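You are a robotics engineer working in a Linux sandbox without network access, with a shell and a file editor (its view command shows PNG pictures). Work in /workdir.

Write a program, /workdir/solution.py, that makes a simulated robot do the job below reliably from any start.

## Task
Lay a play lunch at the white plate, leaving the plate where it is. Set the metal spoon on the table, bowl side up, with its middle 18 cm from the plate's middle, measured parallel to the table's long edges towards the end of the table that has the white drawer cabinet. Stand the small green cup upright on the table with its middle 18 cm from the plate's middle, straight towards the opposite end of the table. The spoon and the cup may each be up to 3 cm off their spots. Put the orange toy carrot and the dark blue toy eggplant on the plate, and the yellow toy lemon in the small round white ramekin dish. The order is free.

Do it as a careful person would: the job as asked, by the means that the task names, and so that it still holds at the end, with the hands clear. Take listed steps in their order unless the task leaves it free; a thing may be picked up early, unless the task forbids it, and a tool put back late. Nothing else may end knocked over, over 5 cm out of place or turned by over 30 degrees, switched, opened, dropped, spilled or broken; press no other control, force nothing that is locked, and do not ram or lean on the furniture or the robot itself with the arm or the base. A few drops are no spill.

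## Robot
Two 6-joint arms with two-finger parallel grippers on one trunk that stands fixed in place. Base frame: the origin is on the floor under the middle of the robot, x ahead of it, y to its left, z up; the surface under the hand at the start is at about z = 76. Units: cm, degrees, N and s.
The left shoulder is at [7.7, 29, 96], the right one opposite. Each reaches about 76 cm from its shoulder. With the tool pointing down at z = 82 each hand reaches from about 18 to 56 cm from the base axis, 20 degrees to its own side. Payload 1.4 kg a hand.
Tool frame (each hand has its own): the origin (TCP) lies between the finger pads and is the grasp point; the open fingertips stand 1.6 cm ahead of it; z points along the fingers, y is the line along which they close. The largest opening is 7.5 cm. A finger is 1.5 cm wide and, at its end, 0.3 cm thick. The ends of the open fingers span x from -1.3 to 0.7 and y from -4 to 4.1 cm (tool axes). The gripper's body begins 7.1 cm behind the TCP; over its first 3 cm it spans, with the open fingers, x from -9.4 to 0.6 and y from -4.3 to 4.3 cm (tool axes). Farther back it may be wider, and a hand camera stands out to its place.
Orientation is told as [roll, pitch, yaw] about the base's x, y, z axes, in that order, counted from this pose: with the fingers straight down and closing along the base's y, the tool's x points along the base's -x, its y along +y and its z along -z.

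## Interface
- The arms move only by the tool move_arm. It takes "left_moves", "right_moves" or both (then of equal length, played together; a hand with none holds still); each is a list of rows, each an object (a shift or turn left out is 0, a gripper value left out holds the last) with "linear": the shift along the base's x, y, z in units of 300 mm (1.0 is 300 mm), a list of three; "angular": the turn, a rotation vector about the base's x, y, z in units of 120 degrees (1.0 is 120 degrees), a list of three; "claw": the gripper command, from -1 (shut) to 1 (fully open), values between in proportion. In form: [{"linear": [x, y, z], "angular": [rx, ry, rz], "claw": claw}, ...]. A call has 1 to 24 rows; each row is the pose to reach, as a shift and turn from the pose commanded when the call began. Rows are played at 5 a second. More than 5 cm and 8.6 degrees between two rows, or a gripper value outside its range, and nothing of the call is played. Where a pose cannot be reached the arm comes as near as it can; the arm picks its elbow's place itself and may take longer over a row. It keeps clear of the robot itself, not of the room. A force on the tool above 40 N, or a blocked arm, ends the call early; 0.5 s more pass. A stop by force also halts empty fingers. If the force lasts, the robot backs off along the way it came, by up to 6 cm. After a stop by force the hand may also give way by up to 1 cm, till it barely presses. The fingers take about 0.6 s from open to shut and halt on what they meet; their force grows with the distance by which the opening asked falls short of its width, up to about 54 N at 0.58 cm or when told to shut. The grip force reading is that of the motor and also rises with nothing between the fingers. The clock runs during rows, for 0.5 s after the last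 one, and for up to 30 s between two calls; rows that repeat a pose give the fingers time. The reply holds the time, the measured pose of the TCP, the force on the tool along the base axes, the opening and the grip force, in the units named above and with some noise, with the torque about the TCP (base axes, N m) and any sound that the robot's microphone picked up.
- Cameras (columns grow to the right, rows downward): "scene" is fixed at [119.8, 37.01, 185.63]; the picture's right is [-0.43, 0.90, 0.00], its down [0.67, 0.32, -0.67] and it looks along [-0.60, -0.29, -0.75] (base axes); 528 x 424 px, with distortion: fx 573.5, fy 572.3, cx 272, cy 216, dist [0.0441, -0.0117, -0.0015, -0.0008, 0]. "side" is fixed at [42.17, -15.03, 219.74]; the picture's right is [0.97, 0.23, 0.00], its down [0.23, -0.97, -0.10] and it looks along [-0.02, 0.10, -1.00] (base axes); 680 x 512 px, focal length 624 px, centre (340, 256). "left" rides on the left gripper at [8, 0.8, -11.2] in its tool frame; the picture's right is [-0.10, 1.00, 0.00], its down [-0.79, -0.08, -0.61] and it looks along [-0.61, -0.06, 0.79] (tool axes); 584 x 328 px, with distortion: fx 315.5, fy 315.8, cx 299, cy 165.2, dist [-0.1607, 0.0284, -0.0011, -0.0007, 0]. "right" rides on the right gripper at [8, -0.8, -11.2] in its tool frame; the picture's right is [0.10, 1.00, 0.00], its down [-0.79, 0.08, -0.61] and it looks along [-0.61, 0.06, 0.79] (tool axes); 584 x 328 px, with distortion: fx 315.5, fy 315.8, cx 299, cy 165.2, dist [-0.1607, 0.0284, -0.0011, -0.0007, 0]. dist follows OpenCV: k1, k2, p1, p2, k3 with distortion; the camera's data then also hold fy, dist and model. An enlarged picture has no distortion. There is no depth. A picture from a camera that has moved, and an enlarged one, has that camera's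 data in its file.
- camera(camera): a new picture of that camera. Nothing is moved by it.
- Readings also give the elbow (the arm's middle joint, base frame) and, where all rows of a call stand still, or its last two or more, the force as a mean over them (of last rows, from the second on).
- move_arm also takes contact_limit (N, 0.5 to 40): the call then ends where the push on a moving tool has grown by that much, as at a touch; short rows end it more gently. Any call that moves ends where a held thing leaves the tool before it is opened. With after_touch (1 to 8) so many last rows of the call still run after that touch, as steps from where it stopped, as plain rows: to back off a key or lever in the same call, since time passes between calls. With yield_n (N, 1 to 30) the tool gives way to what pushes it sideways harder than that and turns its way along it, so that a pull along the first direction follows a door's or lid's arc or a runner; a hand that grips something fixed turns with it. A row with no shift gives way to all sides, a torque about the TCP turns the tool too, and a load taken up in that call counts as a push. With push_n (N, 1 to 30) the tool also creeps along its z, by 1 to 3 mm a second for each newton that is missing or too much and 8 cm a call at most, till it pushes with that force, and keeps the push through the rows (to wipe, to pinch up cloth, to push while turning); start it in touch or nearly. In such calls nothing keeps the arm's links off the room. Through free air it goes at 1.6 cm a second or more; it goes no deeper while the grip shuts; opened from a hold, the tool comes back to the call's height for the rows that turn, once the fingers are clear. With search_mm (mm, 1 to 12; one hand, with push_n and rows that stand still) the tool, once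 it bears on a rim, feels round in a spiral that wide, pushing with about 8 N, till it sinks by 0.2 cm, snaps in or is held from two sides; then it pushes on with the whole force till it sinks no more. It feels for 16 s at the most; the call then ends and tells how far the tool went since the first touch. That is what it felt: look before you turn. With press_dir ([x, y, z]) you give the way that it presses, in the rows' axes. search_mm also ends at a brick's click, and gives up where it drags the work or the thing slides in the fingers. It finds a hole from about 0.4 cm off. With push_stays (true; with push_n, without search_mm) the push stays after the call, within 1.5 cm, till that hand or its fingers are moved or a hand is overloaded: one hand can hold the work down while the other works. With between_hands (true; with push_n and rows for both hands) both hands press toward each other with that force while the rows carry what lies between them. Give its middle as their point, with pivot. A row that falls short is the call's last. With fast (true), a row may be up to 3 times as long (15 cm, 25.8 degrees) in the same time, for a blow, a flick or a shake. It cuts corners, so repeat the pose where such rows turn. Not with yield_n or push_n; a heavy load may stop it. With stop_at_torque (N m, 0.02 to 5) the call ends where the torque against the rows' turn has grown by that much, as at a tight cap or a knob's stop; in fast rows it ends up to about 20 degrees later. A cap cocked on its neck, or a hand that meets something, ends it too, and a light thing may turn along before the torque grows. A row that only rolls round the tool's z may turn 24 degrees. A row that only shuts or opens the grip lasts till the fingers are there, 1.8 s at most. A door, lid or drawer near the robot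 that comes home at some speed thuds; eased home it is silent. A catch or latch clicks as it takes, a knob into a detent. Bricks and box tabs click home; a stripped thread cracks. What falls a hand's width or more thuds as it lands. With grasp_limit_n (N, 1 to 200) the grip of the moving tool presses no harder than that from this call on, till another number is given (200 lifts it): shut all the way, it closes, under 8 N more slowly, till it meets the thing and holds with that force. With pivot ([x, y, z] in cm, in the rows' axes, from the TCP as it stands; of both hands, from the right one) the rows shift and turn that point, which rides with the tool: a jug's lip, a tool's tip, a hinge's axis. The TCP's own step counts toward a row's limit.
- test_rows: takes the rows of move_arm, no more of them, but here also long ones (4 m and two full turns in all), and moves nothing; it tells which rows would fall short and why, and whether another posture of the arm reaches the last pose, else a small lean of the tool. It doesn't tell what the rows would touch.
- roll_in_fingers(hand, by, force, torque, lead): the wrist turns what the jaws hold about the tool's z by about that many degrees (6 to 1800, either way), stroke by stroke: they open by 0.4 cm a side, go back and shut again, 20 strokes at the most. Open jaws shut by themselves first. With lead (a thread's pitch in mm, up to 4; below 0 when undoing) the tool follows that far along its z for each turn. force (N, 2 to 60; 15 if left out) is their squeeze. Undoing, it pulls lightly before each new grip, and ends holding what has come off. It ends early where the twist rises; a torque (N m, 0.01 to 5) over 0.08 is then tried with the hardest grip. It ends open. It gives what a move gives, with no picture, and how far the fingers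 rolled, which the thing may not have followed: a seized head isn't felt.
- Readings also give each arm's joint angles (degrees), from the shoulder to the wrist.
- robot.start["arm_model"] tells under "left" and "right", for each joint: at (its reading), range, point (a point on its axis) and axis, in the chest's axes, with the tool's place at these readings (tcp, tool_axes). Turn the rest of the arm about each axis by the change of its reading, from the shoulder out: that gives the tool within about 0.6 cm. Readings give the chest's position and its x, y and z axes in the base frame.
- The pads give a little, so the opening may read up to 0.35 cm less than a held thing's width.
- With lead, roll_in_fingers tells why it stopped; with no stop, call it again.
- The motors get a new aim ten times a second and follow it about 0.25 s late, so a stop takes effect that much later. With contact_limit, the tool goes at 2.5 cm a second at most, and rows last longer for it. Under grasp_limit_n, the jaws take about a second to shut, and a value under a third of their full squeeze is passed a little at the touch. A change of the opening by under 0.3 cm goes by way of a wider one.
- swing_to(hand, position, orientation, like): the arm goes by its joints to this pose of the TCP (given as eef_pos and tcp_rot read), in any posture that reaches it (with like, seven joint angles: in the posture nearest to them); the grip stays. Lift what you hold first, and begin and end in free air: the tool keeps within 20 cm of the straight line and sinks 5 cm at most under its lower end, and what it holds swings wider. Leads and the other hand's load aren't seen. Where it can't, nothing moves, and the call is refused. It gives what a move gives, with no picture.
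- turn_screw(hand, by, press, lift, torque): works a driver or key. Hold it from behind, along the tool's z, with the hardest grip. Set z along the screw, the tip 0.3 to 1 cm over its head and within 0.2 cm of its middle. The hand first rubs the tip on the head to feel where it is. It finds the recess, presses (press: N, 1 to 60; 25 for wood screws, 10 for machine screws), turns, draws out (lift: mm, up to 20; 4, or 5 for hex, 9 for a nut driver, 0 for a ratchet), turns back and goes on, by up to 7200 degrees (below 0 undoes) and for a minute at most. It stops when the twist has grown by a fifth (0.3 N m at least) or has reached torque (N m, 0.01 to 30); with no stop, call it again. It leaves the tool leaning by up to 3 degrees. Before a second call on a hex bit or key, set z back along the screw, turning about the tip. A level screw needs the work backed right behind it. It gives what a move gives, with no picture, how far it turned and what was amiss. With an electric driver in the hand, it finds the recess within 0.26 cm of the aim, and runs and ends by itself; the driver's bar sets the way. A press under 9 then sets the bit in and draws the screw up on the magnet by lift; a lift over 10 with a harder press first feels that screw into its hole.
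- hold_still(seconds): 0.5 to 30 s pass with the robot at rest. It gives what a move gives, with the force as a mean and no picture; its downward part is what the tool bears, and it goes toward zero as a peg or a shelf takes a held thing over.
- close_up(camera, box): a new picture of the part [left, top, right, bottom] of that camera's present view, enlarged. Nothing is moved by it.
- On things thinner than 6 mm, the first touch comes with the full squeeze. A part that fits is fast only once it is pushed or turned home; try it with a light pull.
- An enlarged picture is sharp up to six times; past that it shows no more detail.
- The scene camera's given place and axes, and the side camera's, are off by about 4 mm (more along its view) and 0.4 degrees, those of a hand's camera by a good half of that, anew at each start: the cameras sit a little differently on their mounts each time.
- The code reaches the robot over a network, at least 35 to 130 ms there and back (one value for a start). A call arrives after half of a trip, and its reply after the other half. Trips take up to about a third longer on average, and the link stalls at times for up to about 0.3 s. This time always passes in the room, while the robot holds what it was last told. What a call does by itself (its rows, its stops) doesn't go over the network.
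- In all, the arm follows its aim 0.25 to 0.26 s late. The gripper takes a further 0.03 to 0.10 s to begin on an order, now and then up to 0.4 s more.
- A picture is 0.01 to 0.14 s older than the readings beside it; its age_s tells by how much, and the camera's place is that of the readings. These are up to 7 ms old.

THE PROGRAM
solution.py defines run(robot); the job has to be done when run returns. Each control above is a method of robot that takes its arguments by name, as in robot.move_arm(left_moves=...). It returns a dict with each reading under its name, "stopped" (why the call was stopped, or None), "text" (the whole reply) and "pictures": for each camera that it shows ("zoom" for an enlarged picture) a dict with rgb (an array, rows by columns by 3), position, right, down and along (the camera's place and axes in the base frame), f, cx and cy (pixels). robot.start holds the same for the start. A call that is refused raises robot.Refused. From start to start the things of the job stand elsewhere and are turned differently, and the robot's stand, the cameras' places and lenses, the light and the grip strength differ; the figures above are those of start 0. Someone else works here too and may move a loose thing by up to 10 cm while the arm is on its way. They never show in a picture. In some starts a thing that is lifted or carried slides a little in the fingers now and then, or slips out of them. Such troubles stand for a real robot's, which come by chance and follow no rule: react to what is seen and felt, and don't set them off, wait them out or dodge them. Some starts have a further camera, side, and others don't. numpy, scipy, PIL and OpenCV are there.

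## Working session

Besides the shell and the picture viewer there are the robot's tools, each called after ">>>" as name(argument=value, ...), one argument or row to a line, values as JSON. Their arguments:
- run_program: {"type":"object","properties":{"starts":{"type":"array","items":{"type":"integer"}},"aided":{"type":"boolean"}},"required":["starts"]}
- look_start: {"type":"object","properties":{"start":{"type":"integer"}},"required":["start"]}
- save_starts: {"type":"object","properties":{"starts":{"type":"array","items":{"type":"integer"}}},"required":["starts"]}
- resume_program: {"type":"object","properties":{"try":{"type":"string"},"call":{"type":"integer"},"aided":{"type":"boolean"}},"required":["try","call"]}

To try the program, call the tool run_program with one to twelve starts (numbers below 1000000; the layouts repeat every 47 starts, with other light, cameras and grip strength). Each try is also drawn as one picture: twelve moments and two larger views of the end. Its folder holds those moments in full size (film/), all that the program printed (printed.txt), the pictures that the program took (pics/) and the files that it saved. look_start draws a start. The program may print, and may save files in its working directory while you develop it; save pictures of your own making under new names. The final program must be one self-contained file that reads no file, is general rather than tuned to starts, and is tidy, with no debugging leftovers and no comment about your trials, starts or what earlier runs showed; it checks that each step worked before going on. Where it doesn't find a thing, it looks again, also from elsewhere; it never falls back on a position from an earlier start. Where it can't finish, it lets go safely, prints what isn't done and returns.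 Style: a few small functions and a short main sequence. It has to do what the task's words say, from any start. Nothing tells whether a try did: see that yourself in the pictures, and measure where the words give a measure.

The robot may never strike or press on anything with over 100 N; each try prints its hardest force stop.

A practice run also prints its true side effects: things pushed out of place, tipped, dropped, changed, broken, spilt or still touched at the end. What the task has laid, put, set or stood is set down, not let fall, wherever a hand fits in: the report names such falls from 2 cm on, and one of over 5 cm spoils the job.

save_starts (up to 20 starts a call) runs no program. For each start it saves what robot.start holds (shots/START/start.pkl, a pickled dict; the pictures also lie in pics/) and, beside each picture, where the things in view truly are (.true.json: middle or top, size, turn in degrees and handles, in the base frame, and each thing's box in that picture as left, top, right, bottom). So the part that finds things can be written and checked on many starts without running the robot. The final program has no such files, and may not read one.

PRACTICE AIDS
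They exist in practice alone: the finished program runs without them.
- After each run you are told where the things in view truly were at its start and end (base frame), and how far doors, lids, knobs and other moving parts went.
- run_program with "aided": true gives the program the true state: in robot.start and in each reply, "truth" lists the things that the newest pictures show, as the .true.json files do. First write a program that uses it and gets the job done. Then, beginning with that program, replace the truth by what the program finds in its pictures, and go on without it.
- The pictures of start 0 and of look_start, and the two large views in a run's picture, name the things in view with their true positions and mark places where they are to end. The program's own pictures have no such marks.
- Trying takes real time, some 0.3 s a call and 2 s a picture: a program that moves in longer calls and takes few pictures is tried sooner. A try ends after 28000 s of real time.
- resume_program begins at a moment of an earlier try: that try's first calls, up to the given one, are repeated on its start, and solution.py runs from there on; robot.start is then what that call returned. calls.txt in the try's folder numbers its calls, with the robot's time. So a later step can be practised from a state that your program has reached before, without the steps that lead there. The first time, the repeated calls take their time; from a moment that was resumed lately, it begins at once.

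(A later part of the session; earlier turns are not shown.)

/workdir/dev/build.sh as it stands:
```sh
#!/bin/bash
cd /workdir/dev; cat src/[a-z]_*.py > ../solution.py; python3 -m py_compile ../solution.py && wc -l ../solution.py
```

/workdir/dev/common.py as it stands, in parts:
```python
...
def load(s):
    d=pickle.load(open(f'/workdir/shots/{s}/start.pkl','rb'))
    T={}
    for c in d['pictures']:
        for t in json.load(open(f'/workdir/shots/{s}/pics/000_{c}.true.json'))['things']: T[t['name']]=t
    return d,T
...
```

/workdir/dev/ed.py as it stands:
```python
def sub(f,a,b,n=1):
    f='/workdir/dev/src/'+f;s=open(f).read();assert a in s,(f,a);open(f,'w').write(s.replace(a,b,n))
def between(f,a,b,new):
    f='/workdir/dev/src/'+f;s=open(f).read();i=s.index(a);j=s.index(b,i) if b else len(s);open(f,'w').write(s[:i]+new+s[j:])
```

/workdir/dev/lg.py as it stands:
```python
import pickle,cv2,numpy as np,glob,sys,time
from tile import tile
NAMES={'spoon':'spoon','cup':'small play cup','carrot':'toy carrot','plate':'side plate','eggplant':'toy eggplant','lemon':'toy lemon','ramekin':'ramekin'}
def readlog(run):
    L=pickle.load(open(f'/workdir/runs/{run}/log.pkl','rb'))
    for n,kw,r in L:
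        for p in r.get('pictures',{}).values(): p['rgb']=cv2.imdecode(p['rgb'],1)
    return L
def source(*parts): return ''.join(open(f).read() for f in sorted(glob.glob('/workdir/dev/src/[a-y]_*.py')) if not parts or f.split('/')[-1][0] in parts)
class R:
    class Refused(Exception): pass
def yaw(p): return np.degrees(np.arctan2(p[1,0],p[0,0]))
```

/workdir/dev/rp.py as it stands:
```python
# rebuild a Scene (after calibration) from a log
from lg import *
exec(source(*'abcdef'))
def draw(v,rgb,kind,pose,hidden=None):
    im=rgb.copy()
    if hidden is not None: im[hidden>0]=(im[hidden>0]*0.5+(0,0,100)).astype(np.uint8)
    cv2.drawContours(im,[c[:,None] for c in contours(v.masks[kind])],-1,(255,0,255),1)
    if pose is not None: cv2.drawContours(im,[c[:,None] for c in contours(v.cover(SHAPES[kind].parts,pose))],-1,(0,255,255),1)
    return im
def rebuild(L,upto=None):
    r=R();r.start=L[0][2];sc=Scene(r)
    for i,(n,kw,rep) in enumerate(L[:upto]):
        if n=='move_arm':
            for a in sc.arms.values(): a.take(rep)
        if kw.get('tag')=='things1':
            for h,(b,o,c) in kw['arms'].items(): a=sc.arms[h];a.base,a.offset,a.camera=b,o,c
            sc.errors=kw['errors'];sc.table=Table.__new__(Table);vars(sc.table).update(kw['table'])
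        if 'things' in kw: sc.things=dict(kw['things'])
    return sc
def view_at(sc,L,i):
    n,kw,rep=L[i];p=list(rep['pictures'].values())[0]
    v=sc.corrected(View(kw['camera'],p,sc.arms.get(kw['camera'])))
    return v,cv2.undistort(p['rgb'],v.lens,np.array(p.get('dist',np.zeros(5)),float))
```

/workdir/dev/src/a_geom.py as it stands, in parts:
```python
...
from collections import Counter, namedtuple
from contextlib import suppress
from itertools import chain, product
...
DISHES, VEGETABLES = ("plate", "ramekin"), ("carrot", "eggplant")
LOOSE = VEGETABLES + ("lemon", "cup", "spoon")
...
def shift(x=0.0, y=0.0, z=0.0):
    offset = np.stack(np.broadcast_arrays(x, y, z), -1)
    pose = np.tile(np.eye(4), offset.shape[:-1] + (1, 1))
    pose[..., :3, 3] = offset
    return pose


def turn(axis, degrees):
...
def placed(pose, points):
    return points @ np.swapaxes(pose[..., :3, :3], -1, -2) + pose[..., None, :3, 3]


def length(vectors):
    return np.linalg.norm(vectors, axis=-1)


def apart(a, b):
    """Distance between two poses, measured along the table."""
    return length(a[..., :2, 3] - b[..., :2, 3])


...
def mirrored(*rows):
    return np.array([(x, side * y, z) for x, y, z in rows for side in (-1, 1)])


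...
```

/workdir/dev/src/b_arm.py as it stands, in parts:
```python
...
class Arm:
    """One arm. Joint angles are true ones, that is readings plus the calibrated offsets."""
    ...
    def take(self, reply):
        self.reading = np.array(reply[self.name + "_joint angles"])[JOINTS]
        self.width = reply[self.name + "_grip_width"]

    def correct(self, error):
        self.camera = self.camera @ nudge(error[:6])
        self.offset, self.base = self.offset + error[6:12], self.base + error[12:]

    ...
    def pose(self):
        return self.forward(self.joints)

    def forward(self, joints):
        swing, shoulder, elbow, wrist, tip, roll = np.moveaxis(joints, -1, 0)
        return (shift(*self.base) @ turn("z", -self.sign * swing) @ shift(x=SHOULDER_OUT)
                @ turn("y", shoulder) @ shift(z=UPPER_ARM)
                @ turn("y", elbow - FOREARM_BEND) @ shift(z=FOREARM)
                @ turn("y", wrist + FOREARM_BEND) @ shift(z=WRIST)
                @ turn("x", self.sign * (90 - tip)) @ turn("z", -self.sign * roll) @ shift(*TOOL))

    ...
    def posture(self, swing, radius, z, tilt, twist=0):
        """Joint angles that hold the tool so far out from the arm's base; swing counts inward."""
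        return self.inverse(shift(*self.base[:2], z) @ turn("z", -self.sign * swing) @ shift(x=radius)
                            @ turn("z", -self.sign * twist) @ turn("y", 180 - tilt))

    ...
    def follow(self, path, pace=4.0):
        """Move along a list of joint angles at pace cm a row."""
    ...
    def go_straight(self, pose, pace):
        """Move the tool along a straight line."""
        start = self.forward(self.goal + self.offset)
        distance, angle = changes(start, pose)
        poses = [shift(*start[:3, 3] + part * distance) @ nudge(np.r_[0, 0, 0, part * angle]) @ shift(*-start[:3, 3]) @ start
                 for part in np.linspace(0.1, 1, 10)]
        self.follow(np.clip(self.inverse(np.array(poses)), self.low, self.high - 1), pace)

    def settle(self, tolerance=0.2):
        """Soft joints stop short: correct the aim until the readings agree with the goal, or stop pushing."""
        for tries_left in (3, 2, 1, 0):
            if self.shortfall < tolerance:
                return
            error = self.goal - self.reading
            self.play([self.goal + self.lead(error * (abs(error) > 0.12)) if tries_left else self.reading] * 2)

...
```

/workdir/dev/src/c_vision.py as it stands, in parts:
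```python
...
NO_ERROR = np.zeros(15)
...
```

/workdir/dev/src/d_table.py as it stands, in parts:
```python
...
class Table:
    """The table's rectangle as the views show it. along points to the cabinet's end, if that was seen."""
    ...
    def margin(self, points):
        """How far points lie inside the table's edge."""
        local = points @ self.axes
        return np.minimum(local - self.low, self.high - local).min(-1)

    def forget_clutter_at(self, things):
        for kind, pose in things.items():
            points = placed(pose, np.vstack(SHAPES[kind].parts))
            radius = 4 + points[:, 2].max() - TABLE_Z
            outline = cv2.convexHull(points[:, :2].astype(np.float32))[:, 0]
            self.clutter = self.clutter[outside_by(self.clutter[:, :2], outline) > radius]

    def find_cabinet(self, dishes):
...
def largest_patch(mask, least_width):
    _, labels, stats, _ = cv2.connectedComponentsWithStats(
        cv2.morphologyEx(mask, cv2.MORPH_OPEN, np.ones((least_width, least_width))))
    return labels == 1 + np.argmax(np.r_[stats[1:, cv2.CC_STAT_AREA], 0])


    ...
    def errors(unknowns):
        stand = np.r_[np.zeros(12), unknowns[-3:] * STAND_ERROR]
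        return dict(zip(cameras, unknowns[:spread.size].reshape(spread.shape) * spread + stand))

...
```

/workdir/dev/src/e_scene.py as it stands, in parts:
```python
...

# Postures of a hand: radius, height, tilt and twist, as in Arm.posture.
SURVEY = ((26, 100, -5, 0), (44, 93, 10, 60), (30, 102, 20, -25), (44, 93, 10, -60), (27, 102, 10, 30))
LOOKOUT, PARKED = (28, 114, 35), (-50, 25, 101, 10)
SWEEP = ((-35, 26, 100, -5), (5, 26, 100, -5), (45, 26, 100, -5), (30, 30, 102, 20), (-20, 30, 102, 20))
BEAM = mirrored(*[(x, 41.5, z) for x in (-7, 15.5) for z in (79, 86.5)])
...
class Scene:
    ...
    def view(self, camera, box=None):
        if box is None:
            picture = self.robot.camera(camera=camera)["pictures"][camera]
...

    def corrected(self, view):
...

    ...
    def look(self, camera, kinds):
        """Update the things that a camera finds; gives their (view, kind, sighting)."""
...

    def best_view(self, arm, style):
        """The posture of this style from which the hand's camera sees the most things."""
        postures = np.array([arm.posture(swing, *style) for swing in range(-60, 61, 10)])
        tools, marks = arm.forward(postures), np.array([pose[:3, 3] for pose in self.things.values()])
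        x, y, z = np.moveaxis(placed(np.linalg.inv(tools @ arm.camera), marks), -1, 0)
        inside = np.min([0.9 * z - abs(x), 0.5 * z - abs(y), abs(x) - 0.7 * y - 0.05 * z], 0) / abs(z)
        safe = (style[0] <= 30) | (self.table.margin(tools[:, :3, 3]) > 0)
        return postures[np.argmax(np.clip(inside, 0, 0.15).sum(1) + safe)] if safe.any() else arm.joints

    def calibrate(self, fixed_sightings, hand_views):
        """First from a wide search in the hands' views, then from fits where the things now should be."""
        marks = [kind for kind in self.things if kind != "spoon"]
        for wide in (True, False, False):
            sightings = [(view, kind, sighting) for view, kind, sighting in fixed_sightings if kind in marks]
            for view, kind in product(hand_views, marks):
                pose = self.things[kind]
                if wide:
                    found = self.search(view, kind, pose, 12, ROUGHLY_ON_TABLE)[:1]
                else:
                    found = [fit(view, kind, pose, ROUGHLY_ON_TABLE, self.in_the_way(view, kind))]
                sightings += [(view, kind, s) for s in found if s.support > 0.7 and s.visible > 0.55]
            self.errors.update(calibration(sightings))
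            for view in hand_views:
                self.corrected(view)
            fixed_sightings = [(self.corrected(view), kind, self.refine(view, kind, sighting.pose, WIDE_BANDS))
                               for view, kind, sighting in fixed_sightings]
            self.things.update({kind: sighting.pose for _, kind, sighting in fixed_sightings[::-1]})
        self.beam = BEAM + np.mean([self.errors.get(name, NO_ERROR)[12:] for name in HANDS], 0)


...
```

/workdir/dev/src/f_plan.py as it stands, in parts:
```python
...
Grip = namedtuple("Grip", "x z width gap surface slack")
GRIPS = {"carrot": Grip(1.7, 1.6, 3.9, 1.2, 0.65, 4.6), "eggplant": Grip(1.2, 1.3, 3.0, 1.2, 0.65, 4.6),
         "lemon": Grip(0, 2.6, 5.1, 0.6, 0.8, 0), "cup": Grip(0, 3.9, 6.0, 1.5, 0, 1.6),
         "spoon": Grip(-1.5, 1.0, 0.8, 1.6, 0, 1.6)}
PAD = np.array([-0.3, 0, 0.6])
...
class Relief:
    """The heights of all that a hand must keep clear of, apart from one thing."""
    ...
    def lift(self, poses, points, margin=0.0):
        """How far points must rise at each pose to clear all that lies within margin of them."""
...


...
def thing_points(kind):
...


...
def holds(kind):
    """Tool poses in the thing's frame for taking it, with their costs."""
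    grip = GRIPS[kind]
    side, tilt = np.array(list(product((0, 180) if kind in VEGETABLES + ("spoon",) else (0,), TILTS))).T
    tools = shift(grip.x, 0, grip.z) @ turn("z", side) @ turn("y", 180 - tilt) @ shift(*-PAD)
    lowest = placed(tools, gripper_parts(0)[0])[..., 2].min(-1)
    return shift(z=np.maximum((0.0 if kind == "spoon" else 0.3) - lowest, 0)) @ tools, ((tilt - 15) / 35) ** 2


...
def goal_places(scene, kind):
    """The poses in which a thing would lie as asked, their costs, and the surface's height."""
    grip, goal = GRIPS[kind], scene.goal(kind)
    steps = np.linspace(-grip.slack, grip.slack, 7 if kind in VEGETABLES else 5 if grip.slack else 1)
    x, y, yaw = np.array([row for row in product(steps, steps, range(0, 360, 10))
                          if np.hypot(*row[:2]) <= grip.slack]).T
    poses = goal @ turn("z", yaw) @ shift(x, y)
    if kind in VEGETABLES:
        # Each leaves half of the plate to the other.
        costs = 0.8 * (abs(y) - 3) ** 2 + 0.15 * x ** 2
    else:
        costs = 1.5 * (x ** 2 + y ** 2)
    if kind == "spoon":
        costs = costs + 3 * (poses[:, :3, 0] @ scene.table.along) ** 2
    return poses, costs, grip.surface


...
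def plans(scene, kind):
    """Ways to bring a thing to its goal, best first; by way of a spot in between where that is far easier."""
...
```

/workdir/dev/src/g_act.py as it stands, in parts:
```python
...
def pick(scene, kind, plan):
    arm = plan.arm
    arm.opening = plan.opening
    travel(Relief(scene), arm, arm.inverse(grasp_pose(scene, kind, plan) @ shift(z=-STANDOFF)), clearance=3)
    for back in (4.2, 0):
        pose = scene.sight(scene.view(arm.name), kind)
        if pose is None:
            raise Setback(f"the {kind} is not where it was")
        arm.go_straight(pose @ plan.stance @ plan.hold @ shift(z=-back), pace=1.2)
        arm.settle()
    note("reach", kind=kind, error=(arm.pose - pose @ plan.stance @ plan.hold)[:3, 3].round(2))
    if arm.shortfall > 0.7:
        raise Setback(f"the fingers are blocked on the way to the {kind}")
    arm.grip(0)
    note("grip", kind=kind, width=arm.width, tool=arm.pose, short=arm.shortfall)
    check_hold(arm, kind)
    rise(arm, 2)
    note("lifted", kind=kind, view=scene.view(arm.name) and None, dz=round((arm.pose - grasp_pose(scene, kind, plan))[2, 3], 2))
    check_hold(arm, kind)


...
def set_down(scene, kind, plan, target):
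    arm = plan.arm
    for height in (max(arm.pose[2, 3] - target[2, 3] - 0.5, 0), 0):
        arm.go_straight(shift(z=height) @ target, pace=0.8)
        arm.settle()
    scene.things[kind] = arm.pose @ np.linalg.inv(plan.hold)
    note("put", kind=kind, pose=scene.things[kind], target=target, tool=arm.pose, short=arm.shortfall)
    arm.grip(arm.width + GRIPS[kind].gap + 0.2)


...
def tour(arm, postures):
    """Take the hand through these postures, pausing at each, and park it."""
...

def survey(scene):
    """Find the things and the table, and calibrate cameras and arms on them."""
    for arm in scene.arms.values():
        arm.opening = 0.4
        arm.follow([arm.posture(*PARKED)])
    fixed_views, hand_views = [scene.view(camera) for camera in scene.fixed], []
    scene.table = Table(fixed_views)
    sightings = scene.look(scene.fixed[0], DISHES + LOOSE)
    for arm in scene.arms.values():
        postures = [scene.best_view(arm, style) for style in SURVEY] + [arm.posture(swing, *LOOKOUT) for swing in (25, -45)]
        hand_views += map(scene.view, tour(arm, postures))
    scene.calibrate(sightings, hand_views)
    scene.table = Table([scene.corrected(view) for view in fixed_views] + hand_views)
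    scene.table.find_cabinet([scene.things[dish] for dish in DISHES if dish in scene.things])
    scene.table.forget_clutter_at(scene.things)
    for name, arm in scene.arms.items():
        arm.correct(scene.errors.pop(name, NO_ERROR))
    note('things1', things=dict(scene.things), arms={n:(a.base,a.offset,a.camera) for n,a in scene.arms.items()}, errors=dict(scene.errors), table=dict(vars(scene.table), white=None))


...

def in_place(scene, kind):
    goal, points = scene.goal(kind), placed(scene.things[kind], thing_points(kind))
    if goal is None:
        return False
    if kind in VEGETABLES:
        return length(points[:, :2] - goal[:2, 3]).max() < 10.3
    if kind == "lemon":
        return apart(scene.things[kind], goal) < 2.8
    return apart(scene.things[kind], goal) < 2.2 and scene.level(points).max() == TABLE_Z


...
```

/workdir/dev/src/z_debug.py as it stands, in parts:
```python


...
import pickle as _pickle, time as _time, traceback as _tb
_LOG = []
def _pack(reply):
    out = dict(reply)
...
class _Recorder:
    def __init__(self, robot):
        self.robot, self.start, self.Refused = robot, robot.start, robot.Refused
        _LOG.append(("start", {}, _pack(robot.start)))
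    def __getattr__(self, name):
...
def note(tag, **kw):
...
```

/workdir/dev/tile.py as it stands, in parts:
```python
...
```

View /tmp/b.png

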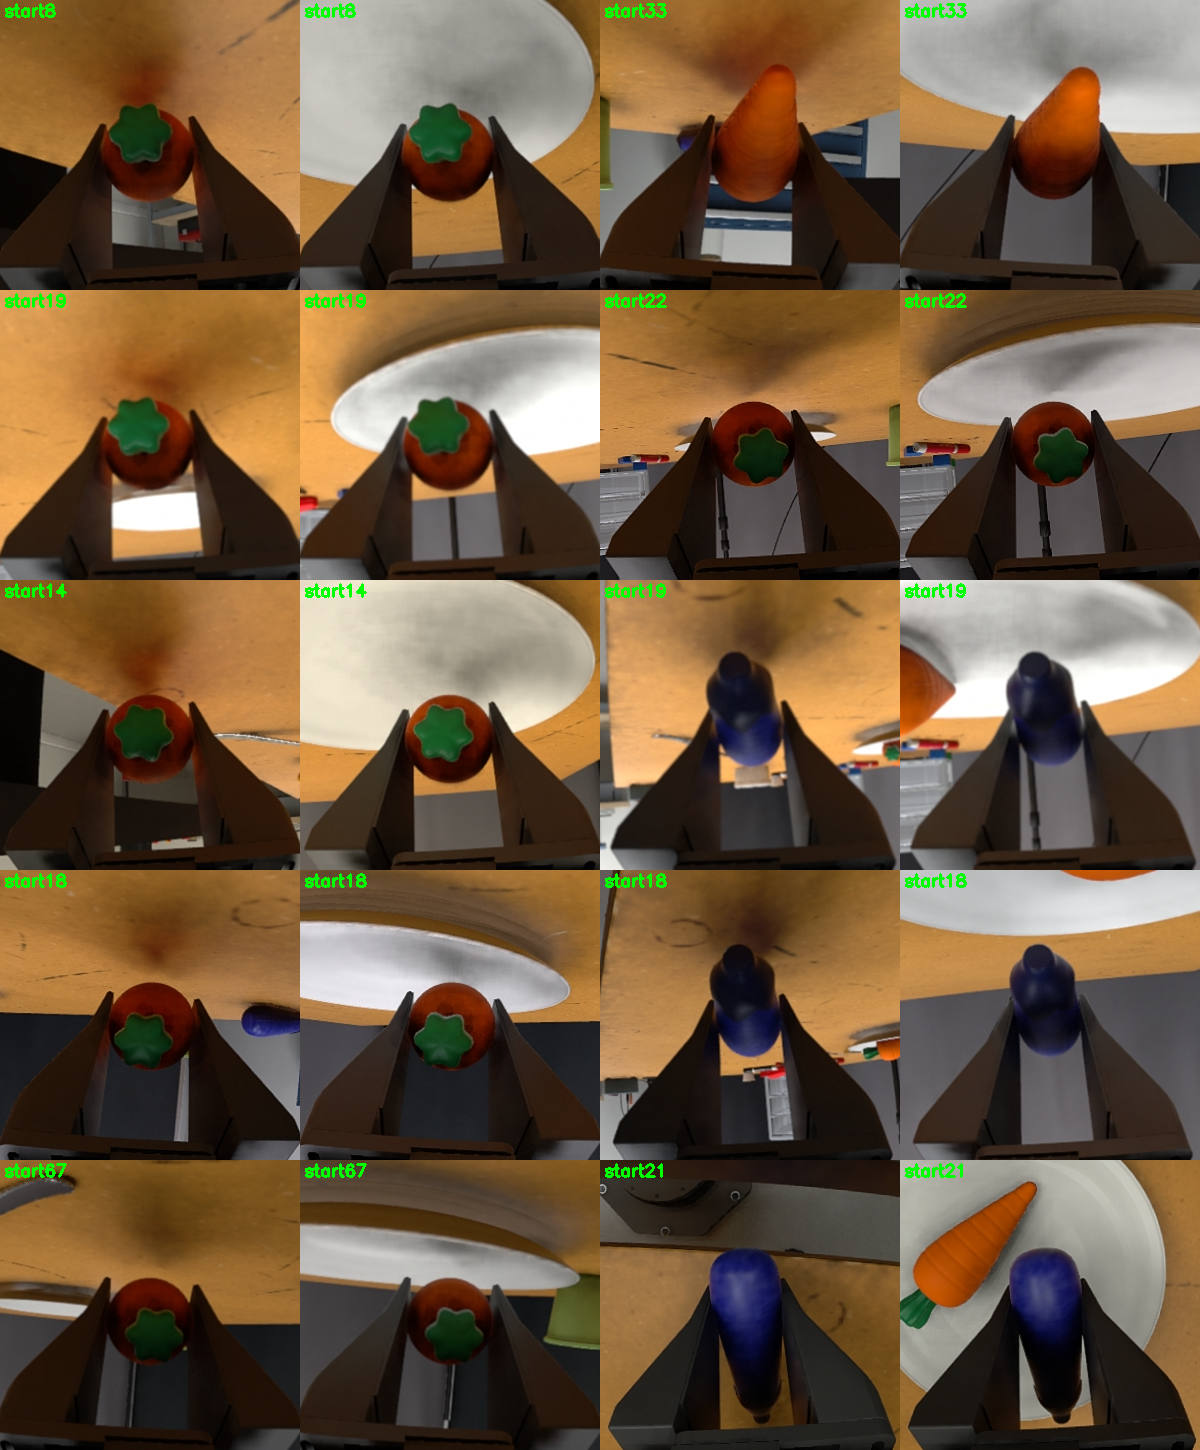

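```bash
cd /workdir/dev; python3 - <<'EOF'
from ed import *
sub('f_plan.py','"cup": Grip(0, 3.9, 6.0, 1.5, 0, 1.6)','"cup": Grip(0, 3.9, 6.0, 1.5, 0, 1.2)')
sub('f_plan.py','"spoon": Grip(-1.5, 1.0, 0.8, 1.6, 0, 1.6)','"spoon": Grip(-1.5, 1.0, 0.8, 1.6, 0, 1.2)')
sub('f_plan.py','costs = 1.5 * (x ** 2 + y ** 2)','costs = 3 * (x ** 2 + y ** 2)')
sub('f_plan.py','(0.0 if kind == "spoon" else 0.3)','(0.1 if kind == "spoon" else 0.3)')
sub('g_act.py','''    for back in (4.2, 0):
''','''    for back in (4.2, 1):
''')
sub('g_act.py','''        arm.go_straight(pose @ plan.stance @ plan.hold @ shift(z=-back), pace=1.2)
        arm.settle()
''','''        arm.reach(pose @ plan.stance @ plan.hold @ shift(z=-back), pace=1.2)
    arm.reach(pose @ plan.stance @ plan.hold, pace=0.25)
''')
sub('g_act.py','''    for height in (max(arm.pose[2, 3] - target[2, 3] - 0.5, 0), 0):
        arm.go_straight(shift(z=height) @ target, pace=0.8)
        arm.settle()
''','''    arm.reach(shift(z=max(arm.pose[2, 3] - target[2, 3] - 0.4, 0)) @ target, pace=0.8)
    arm.reach(target, pace=0.35)
''')
sub('b_arm.py','''    def settle(''','''    def reach(self, pose, pace):
        self.go_straight(pose, pace)
        self.settle()

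    def settle(''')
EOF
./build.sh
cat > tb.py <<'EOF'
# table with and without the side camera, from the logs
from rp import *
for run in sys.argv[1:]:
    L=readlog(run);n1=[i for i,x in enumerate(L) if x[1].get('tag')=='things1'][0]
    full=rebuild(L,n1+1);views=[]
    for i,(n,kw,r) in enumerate(L[:n1]):
        if n=='move_arm':
            for a in full.arms.values(): a.take(r)
        if n=='camera': views.append(view_at(full,L,i)[0])
    T={t['name']:t for t in L[0][2]['truth']}['work table'];o=''
    for side in (1,0):
        t=Table([v for v in views if side or v.camera!='side']);t.find_cabinet([full.things[d] for d in DISHES if d in full.things])
        mid=t.axes@(t.low+t.high)/2
        pts,white=t.white
        for d in DISHES: white=white&(length(pts-full.things[d][:3,3])>16).reshape(white.shape)
        cab=pts[largest_patch(white,5).ravel()];lg=np.argmax(t.high-t.low)
        o+=f" | size {np.round(t.high-t.low)} mid err {np.round(mid[:2]-T['centre'][:2])} yaw err {'NONE' if t.along is None else round((np.degrees(np.arctan2(t.along[1],t.along[0]))-T['yaw']+180)%360-180,1)} cab {len(cab)} off {cab.mean(0)@t.axes[:,lg]-(t.low+t.high)[lg]/2:.0f}"
    print(run[4:],o,flush=True)
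EOF
python3 tb.py $(cd ../runs; ls -d 009_* 010_* 011_*)
```

```text
1149 ../solution.pyTraceback (most recent call last):
  File "/workdir/dev/tb.py", line 17, in <module>
    o+=f" | size {np.round(t.high-t.low)} mid err {np.round(mid[:2]-T['centre'][:2])} yaw err {'NONE' if t.along is None else round((np.degrees(np.arctan2(t.along[1],t.along[0]))-T['yaw']+180)%360-180,1)} cab {len(cab)} off {cab.mean(0)@t.axes[:,lg]-(t.low+t.high)[lg]/2:.0f}"
                                                                    ~^^^^^^^^^^
KeyError: 'centre'
```

```bash
cd /workdir/dev; sed -i "s/T\['centre'\]/T['top']/" tb.py; python3 tb.py $(cd ../runs; ls -d 009_* 010_* 011_*) 2>&1 | tail -30
```

```text
start0  | size [152. 109.] mid err [ -8. -13.] yaw err -1.5 cab 1034 off -51 | size [110. 151.] mid err [ -7. -14.] yaw err 0.0 cab 1083 off -51
start13  | size [108. 150.] mid err [ -7. -12.] yaw err 0.0 cab 984 off -48 | size [108. 150.] mid err [ -7. -12.] yaw err 0.0 cab 984 off -48
start6  | size [108. 152.] mid err [ -6. -13.] yaw err 0.0 cab 911 off -48 | size [108. 152.] mid err [ -6. -13.] yaw err 0.0 cab 911 off -48
start1  | size [108. 150.] mid err [ -7. -12.] yaw err 0.0 cab 1036 off -52 | size [108. 150.] mid err [ -7. -12.] yaw err 0.0 cab 1036 off -52
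start10  | size [109. 150.] mid err [ -6. -12.] yaw err 0.0 cab 1049 off -47 | size [109. 150.] mid err [ -6. -12.] yaw err 0.0 cab 1049 off -47
start11  | size [122. 113.] mid err [-2.  5.] yaw err 0.5 cab 385 off -54 | size [122. 113.] mid err [-2.  5.] yaw err 0.5 cab 385 off -54
start12  | size [108. 151.] mid err [ -7. -12.] yaw err 0.0 cab 1017 off -52 | size [108. 151.] mid err [ -7. -12.] yaw err 0.0 cab 1017 off -52
start2  | size [111. 155.] mid err [ -4. -14.] yaw err 0.0 cab 981 off -49 | size [111. 155.] mid err [ -4. -14.] yaw err 0.0 cab 981 off -49
start20  | size [109. 155.] mid err [ -6. -14.] yaw err 0.0 cab 1062 off -44 | size [109. 155.] mid err [ -6. -14.] yaw err 0.0 cab 1062 off -44
start3  | size [111. 151.] mid err [  4. -12.] yaw err 0.0 cab 897 off -48 | size [110. 151.] mid err [  5. -12.] yaw err -0.5 cab 883 off -48
start4  | size [109. 151.] mid err [ -6. -12.] yaw err 0.0 cab 1140 off -52 | size [109. 151.] mid err [ -6. -12.] yaw err 0.0 cab 1140 off -52
start5  | size [110. 153.] mid err [ -6. -14.] yaw err 0.0 cab 1154 off -53 | size [110. 153.] mid err [ -6. -14.] yaw err 0.0 cab 1154 off -53
start9  | size [109. 151.] mid err [ -6. -12.] yaw err 0.0 cab 987 off -48 | size [109. 151.] mid err [ -6. -12.] yaw err 0.0 cab 987 off -48
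start14  | size [109. 150.] mid err [ -6. -12.] yaw err 0.0 cab 1097 off -46 | size [109. 150.] mid err [ -6. -12.] yaw err 0.0 cab 1097 off -46
start15  | size [109. 152.] mid err [ -6. -13.] yaw err 0.0 cab 890 off -49 | size [109. 152.] mid err [ -6. -13.] yaw err 0.0 cab 890 off -49
start16  | size [108. 151.] mid err [ -6. -12.] yaw err 0.0 cab 867 off -48 | size [108. 151.] mid err [ -6. -12.] yaw err 0.0 cab 867 off -48
start17  | size [110. 152.] mid err [ -6. -13.] yaw err 0.0 cab 867 off -48 | size [110. 152.] mid err [ -6. -13.] yaw err 0.0 cab 867 off -48
start18  | size [108. 151.] mid err [ -6. -12.] yaw err 0.0 cab 1087 off -44 | size [108. 151.] mid err [ -6. -12.] yaw err 0.0 cab 1087 off -44
start19  | size [111. 151.] mid err [ -4. -12.] yaw err 0.0 cab 1093 off -53 | size [111. 151.] mid err [ -4. -12.] yaw err 0.0 cab 1093 off -53
start21  | size [109. 151.] mid err [ -6. -12.] yaw err 0.0 cab 985 off -49 | size [109. 151.] mid err [ -6. -12.] yaw err 0.0 cab 985 off -49
start22  | size [109. 151.] mid err [ -6. -12.] yaw err 0.0 cab 932 off -49 | size [108. 151.] mid err [ -6. -12.] yaw err 0.0 cab 932 off -49
start33  | size [109. 151.] mid err [ -6. -12.] yaw err 0.0 cab 1044 off -53 | size [109. 151.] mid err [ -6. -12.] yaw err 0.0 cab 1044 off -53
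start67  | size [109. 152.] mid err [ -8. -13.] yaw err 0.0 cab 1017 off -46 | size [109. 152.] mid err [ -8. -13.] yaw err 0.0 cab 1017 off -46
start7  | size [151. 110.] mid err [ -7. -13.] yaw err -1.0 cab 1007 off -51 | size [151. 110.] mid err [ -7. -13.] yaw err -1.0 cab 1007 off -51
start8  | size [108. 150.] mid err [ -6. -12.] yaw err 0.0 cab 861 off -48 | size [108. 150.] mid err [ -6. -12.] yaw err 0.0 cab 861 off -48
```

```bash
cd /workdir/dev; python3 - <<'EOF'
from ed import *
between('g_act.py','def survey(','def in_place(','''def sweep(scene):
    """Both hands look about in turn; gives a camera's name at each stop."""
    for arm in scene.arms.values():
        yield from tour(arm, [arm.posture(*style) for style in SWEEP])


def find_table(scene, views):
    scene.table = Table(views)
    scene.table.find_cabinet([scene.things[dish] for dish in DISHES if dish in scene.things])


def survey(scene):
    """Find the things and the table, and calibrate cameras and arms on them."""
    for arm in scene.arms.values():
        arm.opening = 0.4
        arm.follow([arm.posture(*PARKED)])
    fixed_views, hand_views = [scene.view(camera) for camera in scene.fixed], []
    find_table(scene, fixed_views)
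    sightings = scene.look(scene.fixed[0], DISHES + LOOSE)
    for arm in scene.arms.values():
        hand_views += map(scene.view, tour(arm, scene.viewpoints(arm)))
    scene.calibrate(sightings, hand_views)
    views = [scene.corrected(view) for view in fixed_views] + hand_views
    find_table(scene, views)
    if scene.table.along is None:
        find_table(scene, views + [scene.view(camera) for camera in sweep(scene)])
    for name, arm in scene.arms.items():
        arm.correct(scene.errors.pop(name, NO_ERROR))
    note('things1', things=dict(scene.things), arms={n:(a.base,a.offset,a.camera) for n,a in scene.arms.items()}, errors=dict(scene.errors), table=dict(vars(scene.table), white=None))


def take_stock(scene):
    """Look the table over. What one camera misses is looked for by the next, last by the hands."""
    missing = list(DISHES + LOOSE)
    with closing(sweep(scene)) as hand_cameras:
        for camera in chain(scene.fixed, hand_cameras):
            for _, kind, _ in scene.look(camera, missing):
                missing.remove(kind)
            note("look", things=dict(scene.things), found=[k for k in DISHES + LOOSE if k not in missing], camera=camera)
            if not missing:
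                break
    scene.table.forget_clutter_at(scene.things)
    return [kind for kind in LOOSE if kind not in missing]


''')
sub('a_geom.py','import suppress','import closing, suppress')
between('e_scene.py','    def best_view(','    def calibrate(','''    def viewpoints(self, arm):
        """Postures from which the hand's camera sees the most things, and the table's far ends."""
        marks, chosen = np.reshape([pose[:3, 3] for pose in self.things.values()], (-1, 3)), []
        for style in SURVEY:
            postures = np.array([arm.posture(swing, *style) for swing in range(-60, 61, 10)])
            x, y, z = np.moveaxis(placed(np.linalg.inv(arm.forward(postures) @ arm.camera), marks), -1, 0)
            inside = np.min([0.9 * z - abs(x), 0.5 * z - abs(y), abs(x) - 0.7 * y - 0.05 * z], 0) / abs(z)
            safe = (style[0] <= 30) | self.over_table(arm, postures)
            chosen += [postures[np.argmax(np.clip(inside, 0, 0.15).sum(1) + safe)]] * int(safe.any())
        inward, outward, sideways = (arm.posture(swing, *LOOKOUT) for swing in (25, -45, -90))
        return chosen + [inward, outward] + [sideways] * int(self.over_table(arm, sideways, 10))

    def over_table(self, arm, joints, margin=0):
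        return self.table.margin(arm.forward(joints)[..., :3, 3]) > margin

''')
sub('e_scene.py','SWEEP = ((-35, 26, 100, -5), (5, 26, 100, -5), (45, 26, 100, -5), (30, 30, 102, 20), (-20, 30, 102, 20))',
 'SWEEP = ((-35, 26, 100, -5), (5, 26, 100, -5), (45, 26, 100, -5), (30, 30, 102, 20), (-10, *LOOKOUT), (-30, 30, 102, 20))')
sub('e_scene.py','# Postures of a hand: radius, height, tilt and twist, as in Arm.posture.','# Postures of a hand, as in Arm.posture. SURVEY and LOOKOUT leave the swing open.')
EOF
./build.sh; python3 - <<'EOF'
from rp import *
for run in ('010_start11','010_start3','009_start0'):
    L=readlog(run);sc=rebuild(L,60);sc.table=Table([view_at(sc,L,i)[0] for i in (3,)])
    print([(len(sc.viewpoints(a)),round(sc.table.margin(a.forward(a.posture(-90,*LOOKOUT))[:3,3]))) for a in sc.arms.values()],sc.arms['left'].low,sc.arms['left'].high)
EOF
```

```text
1164 ../solution.py
[(7, -62), (8, 22)] [-148.    -88.     23.76  -88.      2.   -118.  ] [173. 118. 175.  88. 178. 118.]
[(7, 1), (5, -67)] [-148.    -88.     23.76  -88.      2.   -118.  ] [173. 118. 175.  88. 178. 118.]
[(7, -21), (7, -12)] [-148.    -88.     23.76  -88.      2.   -118.  ] [173. 118. 175.  88. 178. 118.]
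```

```bash
cd /workdir/dev; cat > mc.py <<'EOF'
# the spoon moved at random: is there still a plan?
from rp import *
rng=np.random.default_rng(int(sys.argv[1]));bad=[];n=0;cs=[]
for run in sys.argv[2:]:
    L=pickle.load(open(f'/workdir/runs/{run}/log.pkl','rb'));L0=readlog(run)[:1]
    sc=rebuild(L0+L[1:]);first=[kw for _,kw,_ in L if kw.get('tag')=='look'][0]['things']['spoon'];rel=Relief(sc,'spoon');k=0
    while k<8:
        a=rng.uniform(0,2*np.pi);d=rng.uniform(4,10);p=shift(d*np.cos(a),d*np.sin(a))@first@turn('z',rng.uniform(-25,25))
        dense=np.vstack([thing_points('spoon'),mirrored(*[(x,.4,.5) for x in np.arange(-9,4,.5)])])
        if rel.lift(p,dense,0)>0.1 or sc.table.margin(p[:3,3])<3: continue
        k+=1;n+=1;sc.things['spoon']=p;P=plans(sc,'spoon');cs.append(P[0][0] if P else 100)
        if not P or P[0][0]>35: print(run,p[:2,3].round(1),round(yaw(p)),P and round(P[0][0]),'gap<0.5' if rel.lift(p,dense,.5)>.1 else 'gap<1' if rel.lift(p,dense,1)>.1 else 'gap<2.5' if rel.lift(p,dense,2.5)>.1 else 'free','ram %.0f plate %.0f'%(apart(p,sc.things['ramekin']),apart(p,sc.things['plate'])),flush=True)
print(n,np.percentile(cs,(50,90,97)).round())
EOF
R=($(cd ../runs; ls -d 009_* 010_* 011_*)); python3 mc.py 1 ${R[@]:0:13} > /tmp/m1 & python3 mc.py 2 ${R[@]:13} > /tmp/m2; wait; cat /tmp/m1 /tmp/m2; python3 sh.py 011_start67 | grep "target spoon"
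```

```text
104 [ 2.  8. 13.]
96 [ 4. 14. 14.]
138 156.3    target spoon at [ 49.03 -18.12  75.97] d [ 0.06  0.07 -0.03] rot [0. 0. 1.] sup 0.99 vis 0.91 w  true [50.1, -17.9, 76.9]
144 160.9    target spoon at [ 48.76 -18.03  76.11] d [-0.21  0.17  0.11] rot [-0. -0.  0.] sup 0.99 vis 0.95 w  true [50.1, -17.9, 76.9]
264 277.4    target spoon at [ 51.7  -16.86  76.05] d [-0.    0.    0.05] rot [ 0. -0.  0.] sup 1.00 vis 0.91 w  true [52.8, -16.6, 76.9]
267 279.1    target spoon at [ 51.64 -17.03  76.06] d [-0.06 -0.16  0.05] rot [-0.  0. -0.] sup 1.00 vis 0.88 w  true [52.8, -16.6, 76.9]
```

```bash
cd /workdir/dev; python3 - <<'EOF'
from ed import *
sub('z_debug.py','''        _LOG.append(("start", {}''','''        if NO_SIDE:
            self.start = dict(robot.start, pictures={c: p for c, p in robot.start["pictures"].items() if c != "side"})
        _LOG.append(("start", {}''')
sub('z_debug.py','_LOG = []','_LOG = []\nNO_SIDE = True')
EOF
./build.sh
cat > ev.py <<'EOF'
# outcome of aided runs, from the truth in the logs
from lg import *
for run in sys.argv[1:]:
    L=pickle.load(open(f'/workdir/runs/{run}/log.pkl','rb'));T={};T0=None;falls=[];sb=[];F=0;looks=[];sup={}
    for i,(n,kw,r) in enumerate(L):
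        for x in r.get('truth',[]) or []: T[x['name']]=x
        if kw.get('tag')=='things1': T0=dict(T)
        if kw.get('tag')=='setback': sb.append((i,kw['text'][:22] if 'left the' not in str(L[i-1][2].get('stopped')) else 'SLIP'))
        if kw.get('tag')=='look' and (kw['camera']!='scene' or len(kw['found'])<7): looks.append((i,kw['camera'],[k for k in NAMES if k not in kw['found']]))
        if kw.get('tag')=='put': falls.append((kw['kind'],T[NAMES[kw['kind']]]['centre'][2]))
        if kw.get('tag')=='target': sup[kw['kind']]=min(sup.get(kw['kind'],1),kw['support'])
    c=lambda k,T=T:np.array(T[NAMES[k]]['centre']);a=np.radians(T['work table']['yaw']);u=np.array([np.cos(a),np.sin(a),0]);d=lambda v:np.hypot(*v[:2])
    print(run[4:],'spoon %.1f cup %.1f car %.1f egg %.1f lem %.1f plate %.1f ram %.1f'%(d(c('spoon')-c('plate')-18*u),d(c('cup')-c('plate')+18*u),d(c('carrot')-c('plate')),d(c('eggplant')-c('plate')),d(c('lemon')-c('ramekin')),d(c('plate')-c('plate',T0)),d(c('ramekin')-c('ramekin',T0))),
      'falls',[f'{k[:3]}{z-c(k)[2]:.1f}' for k,z in falls if z-c(k)[2]>0.6],'weak',[f'{k[:3]}{s:.2f}' for k,s in sup.items() if s<0.75],sb or '',looks[:3] or '')
EOF
```

```text
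1167 ../solution.py
```

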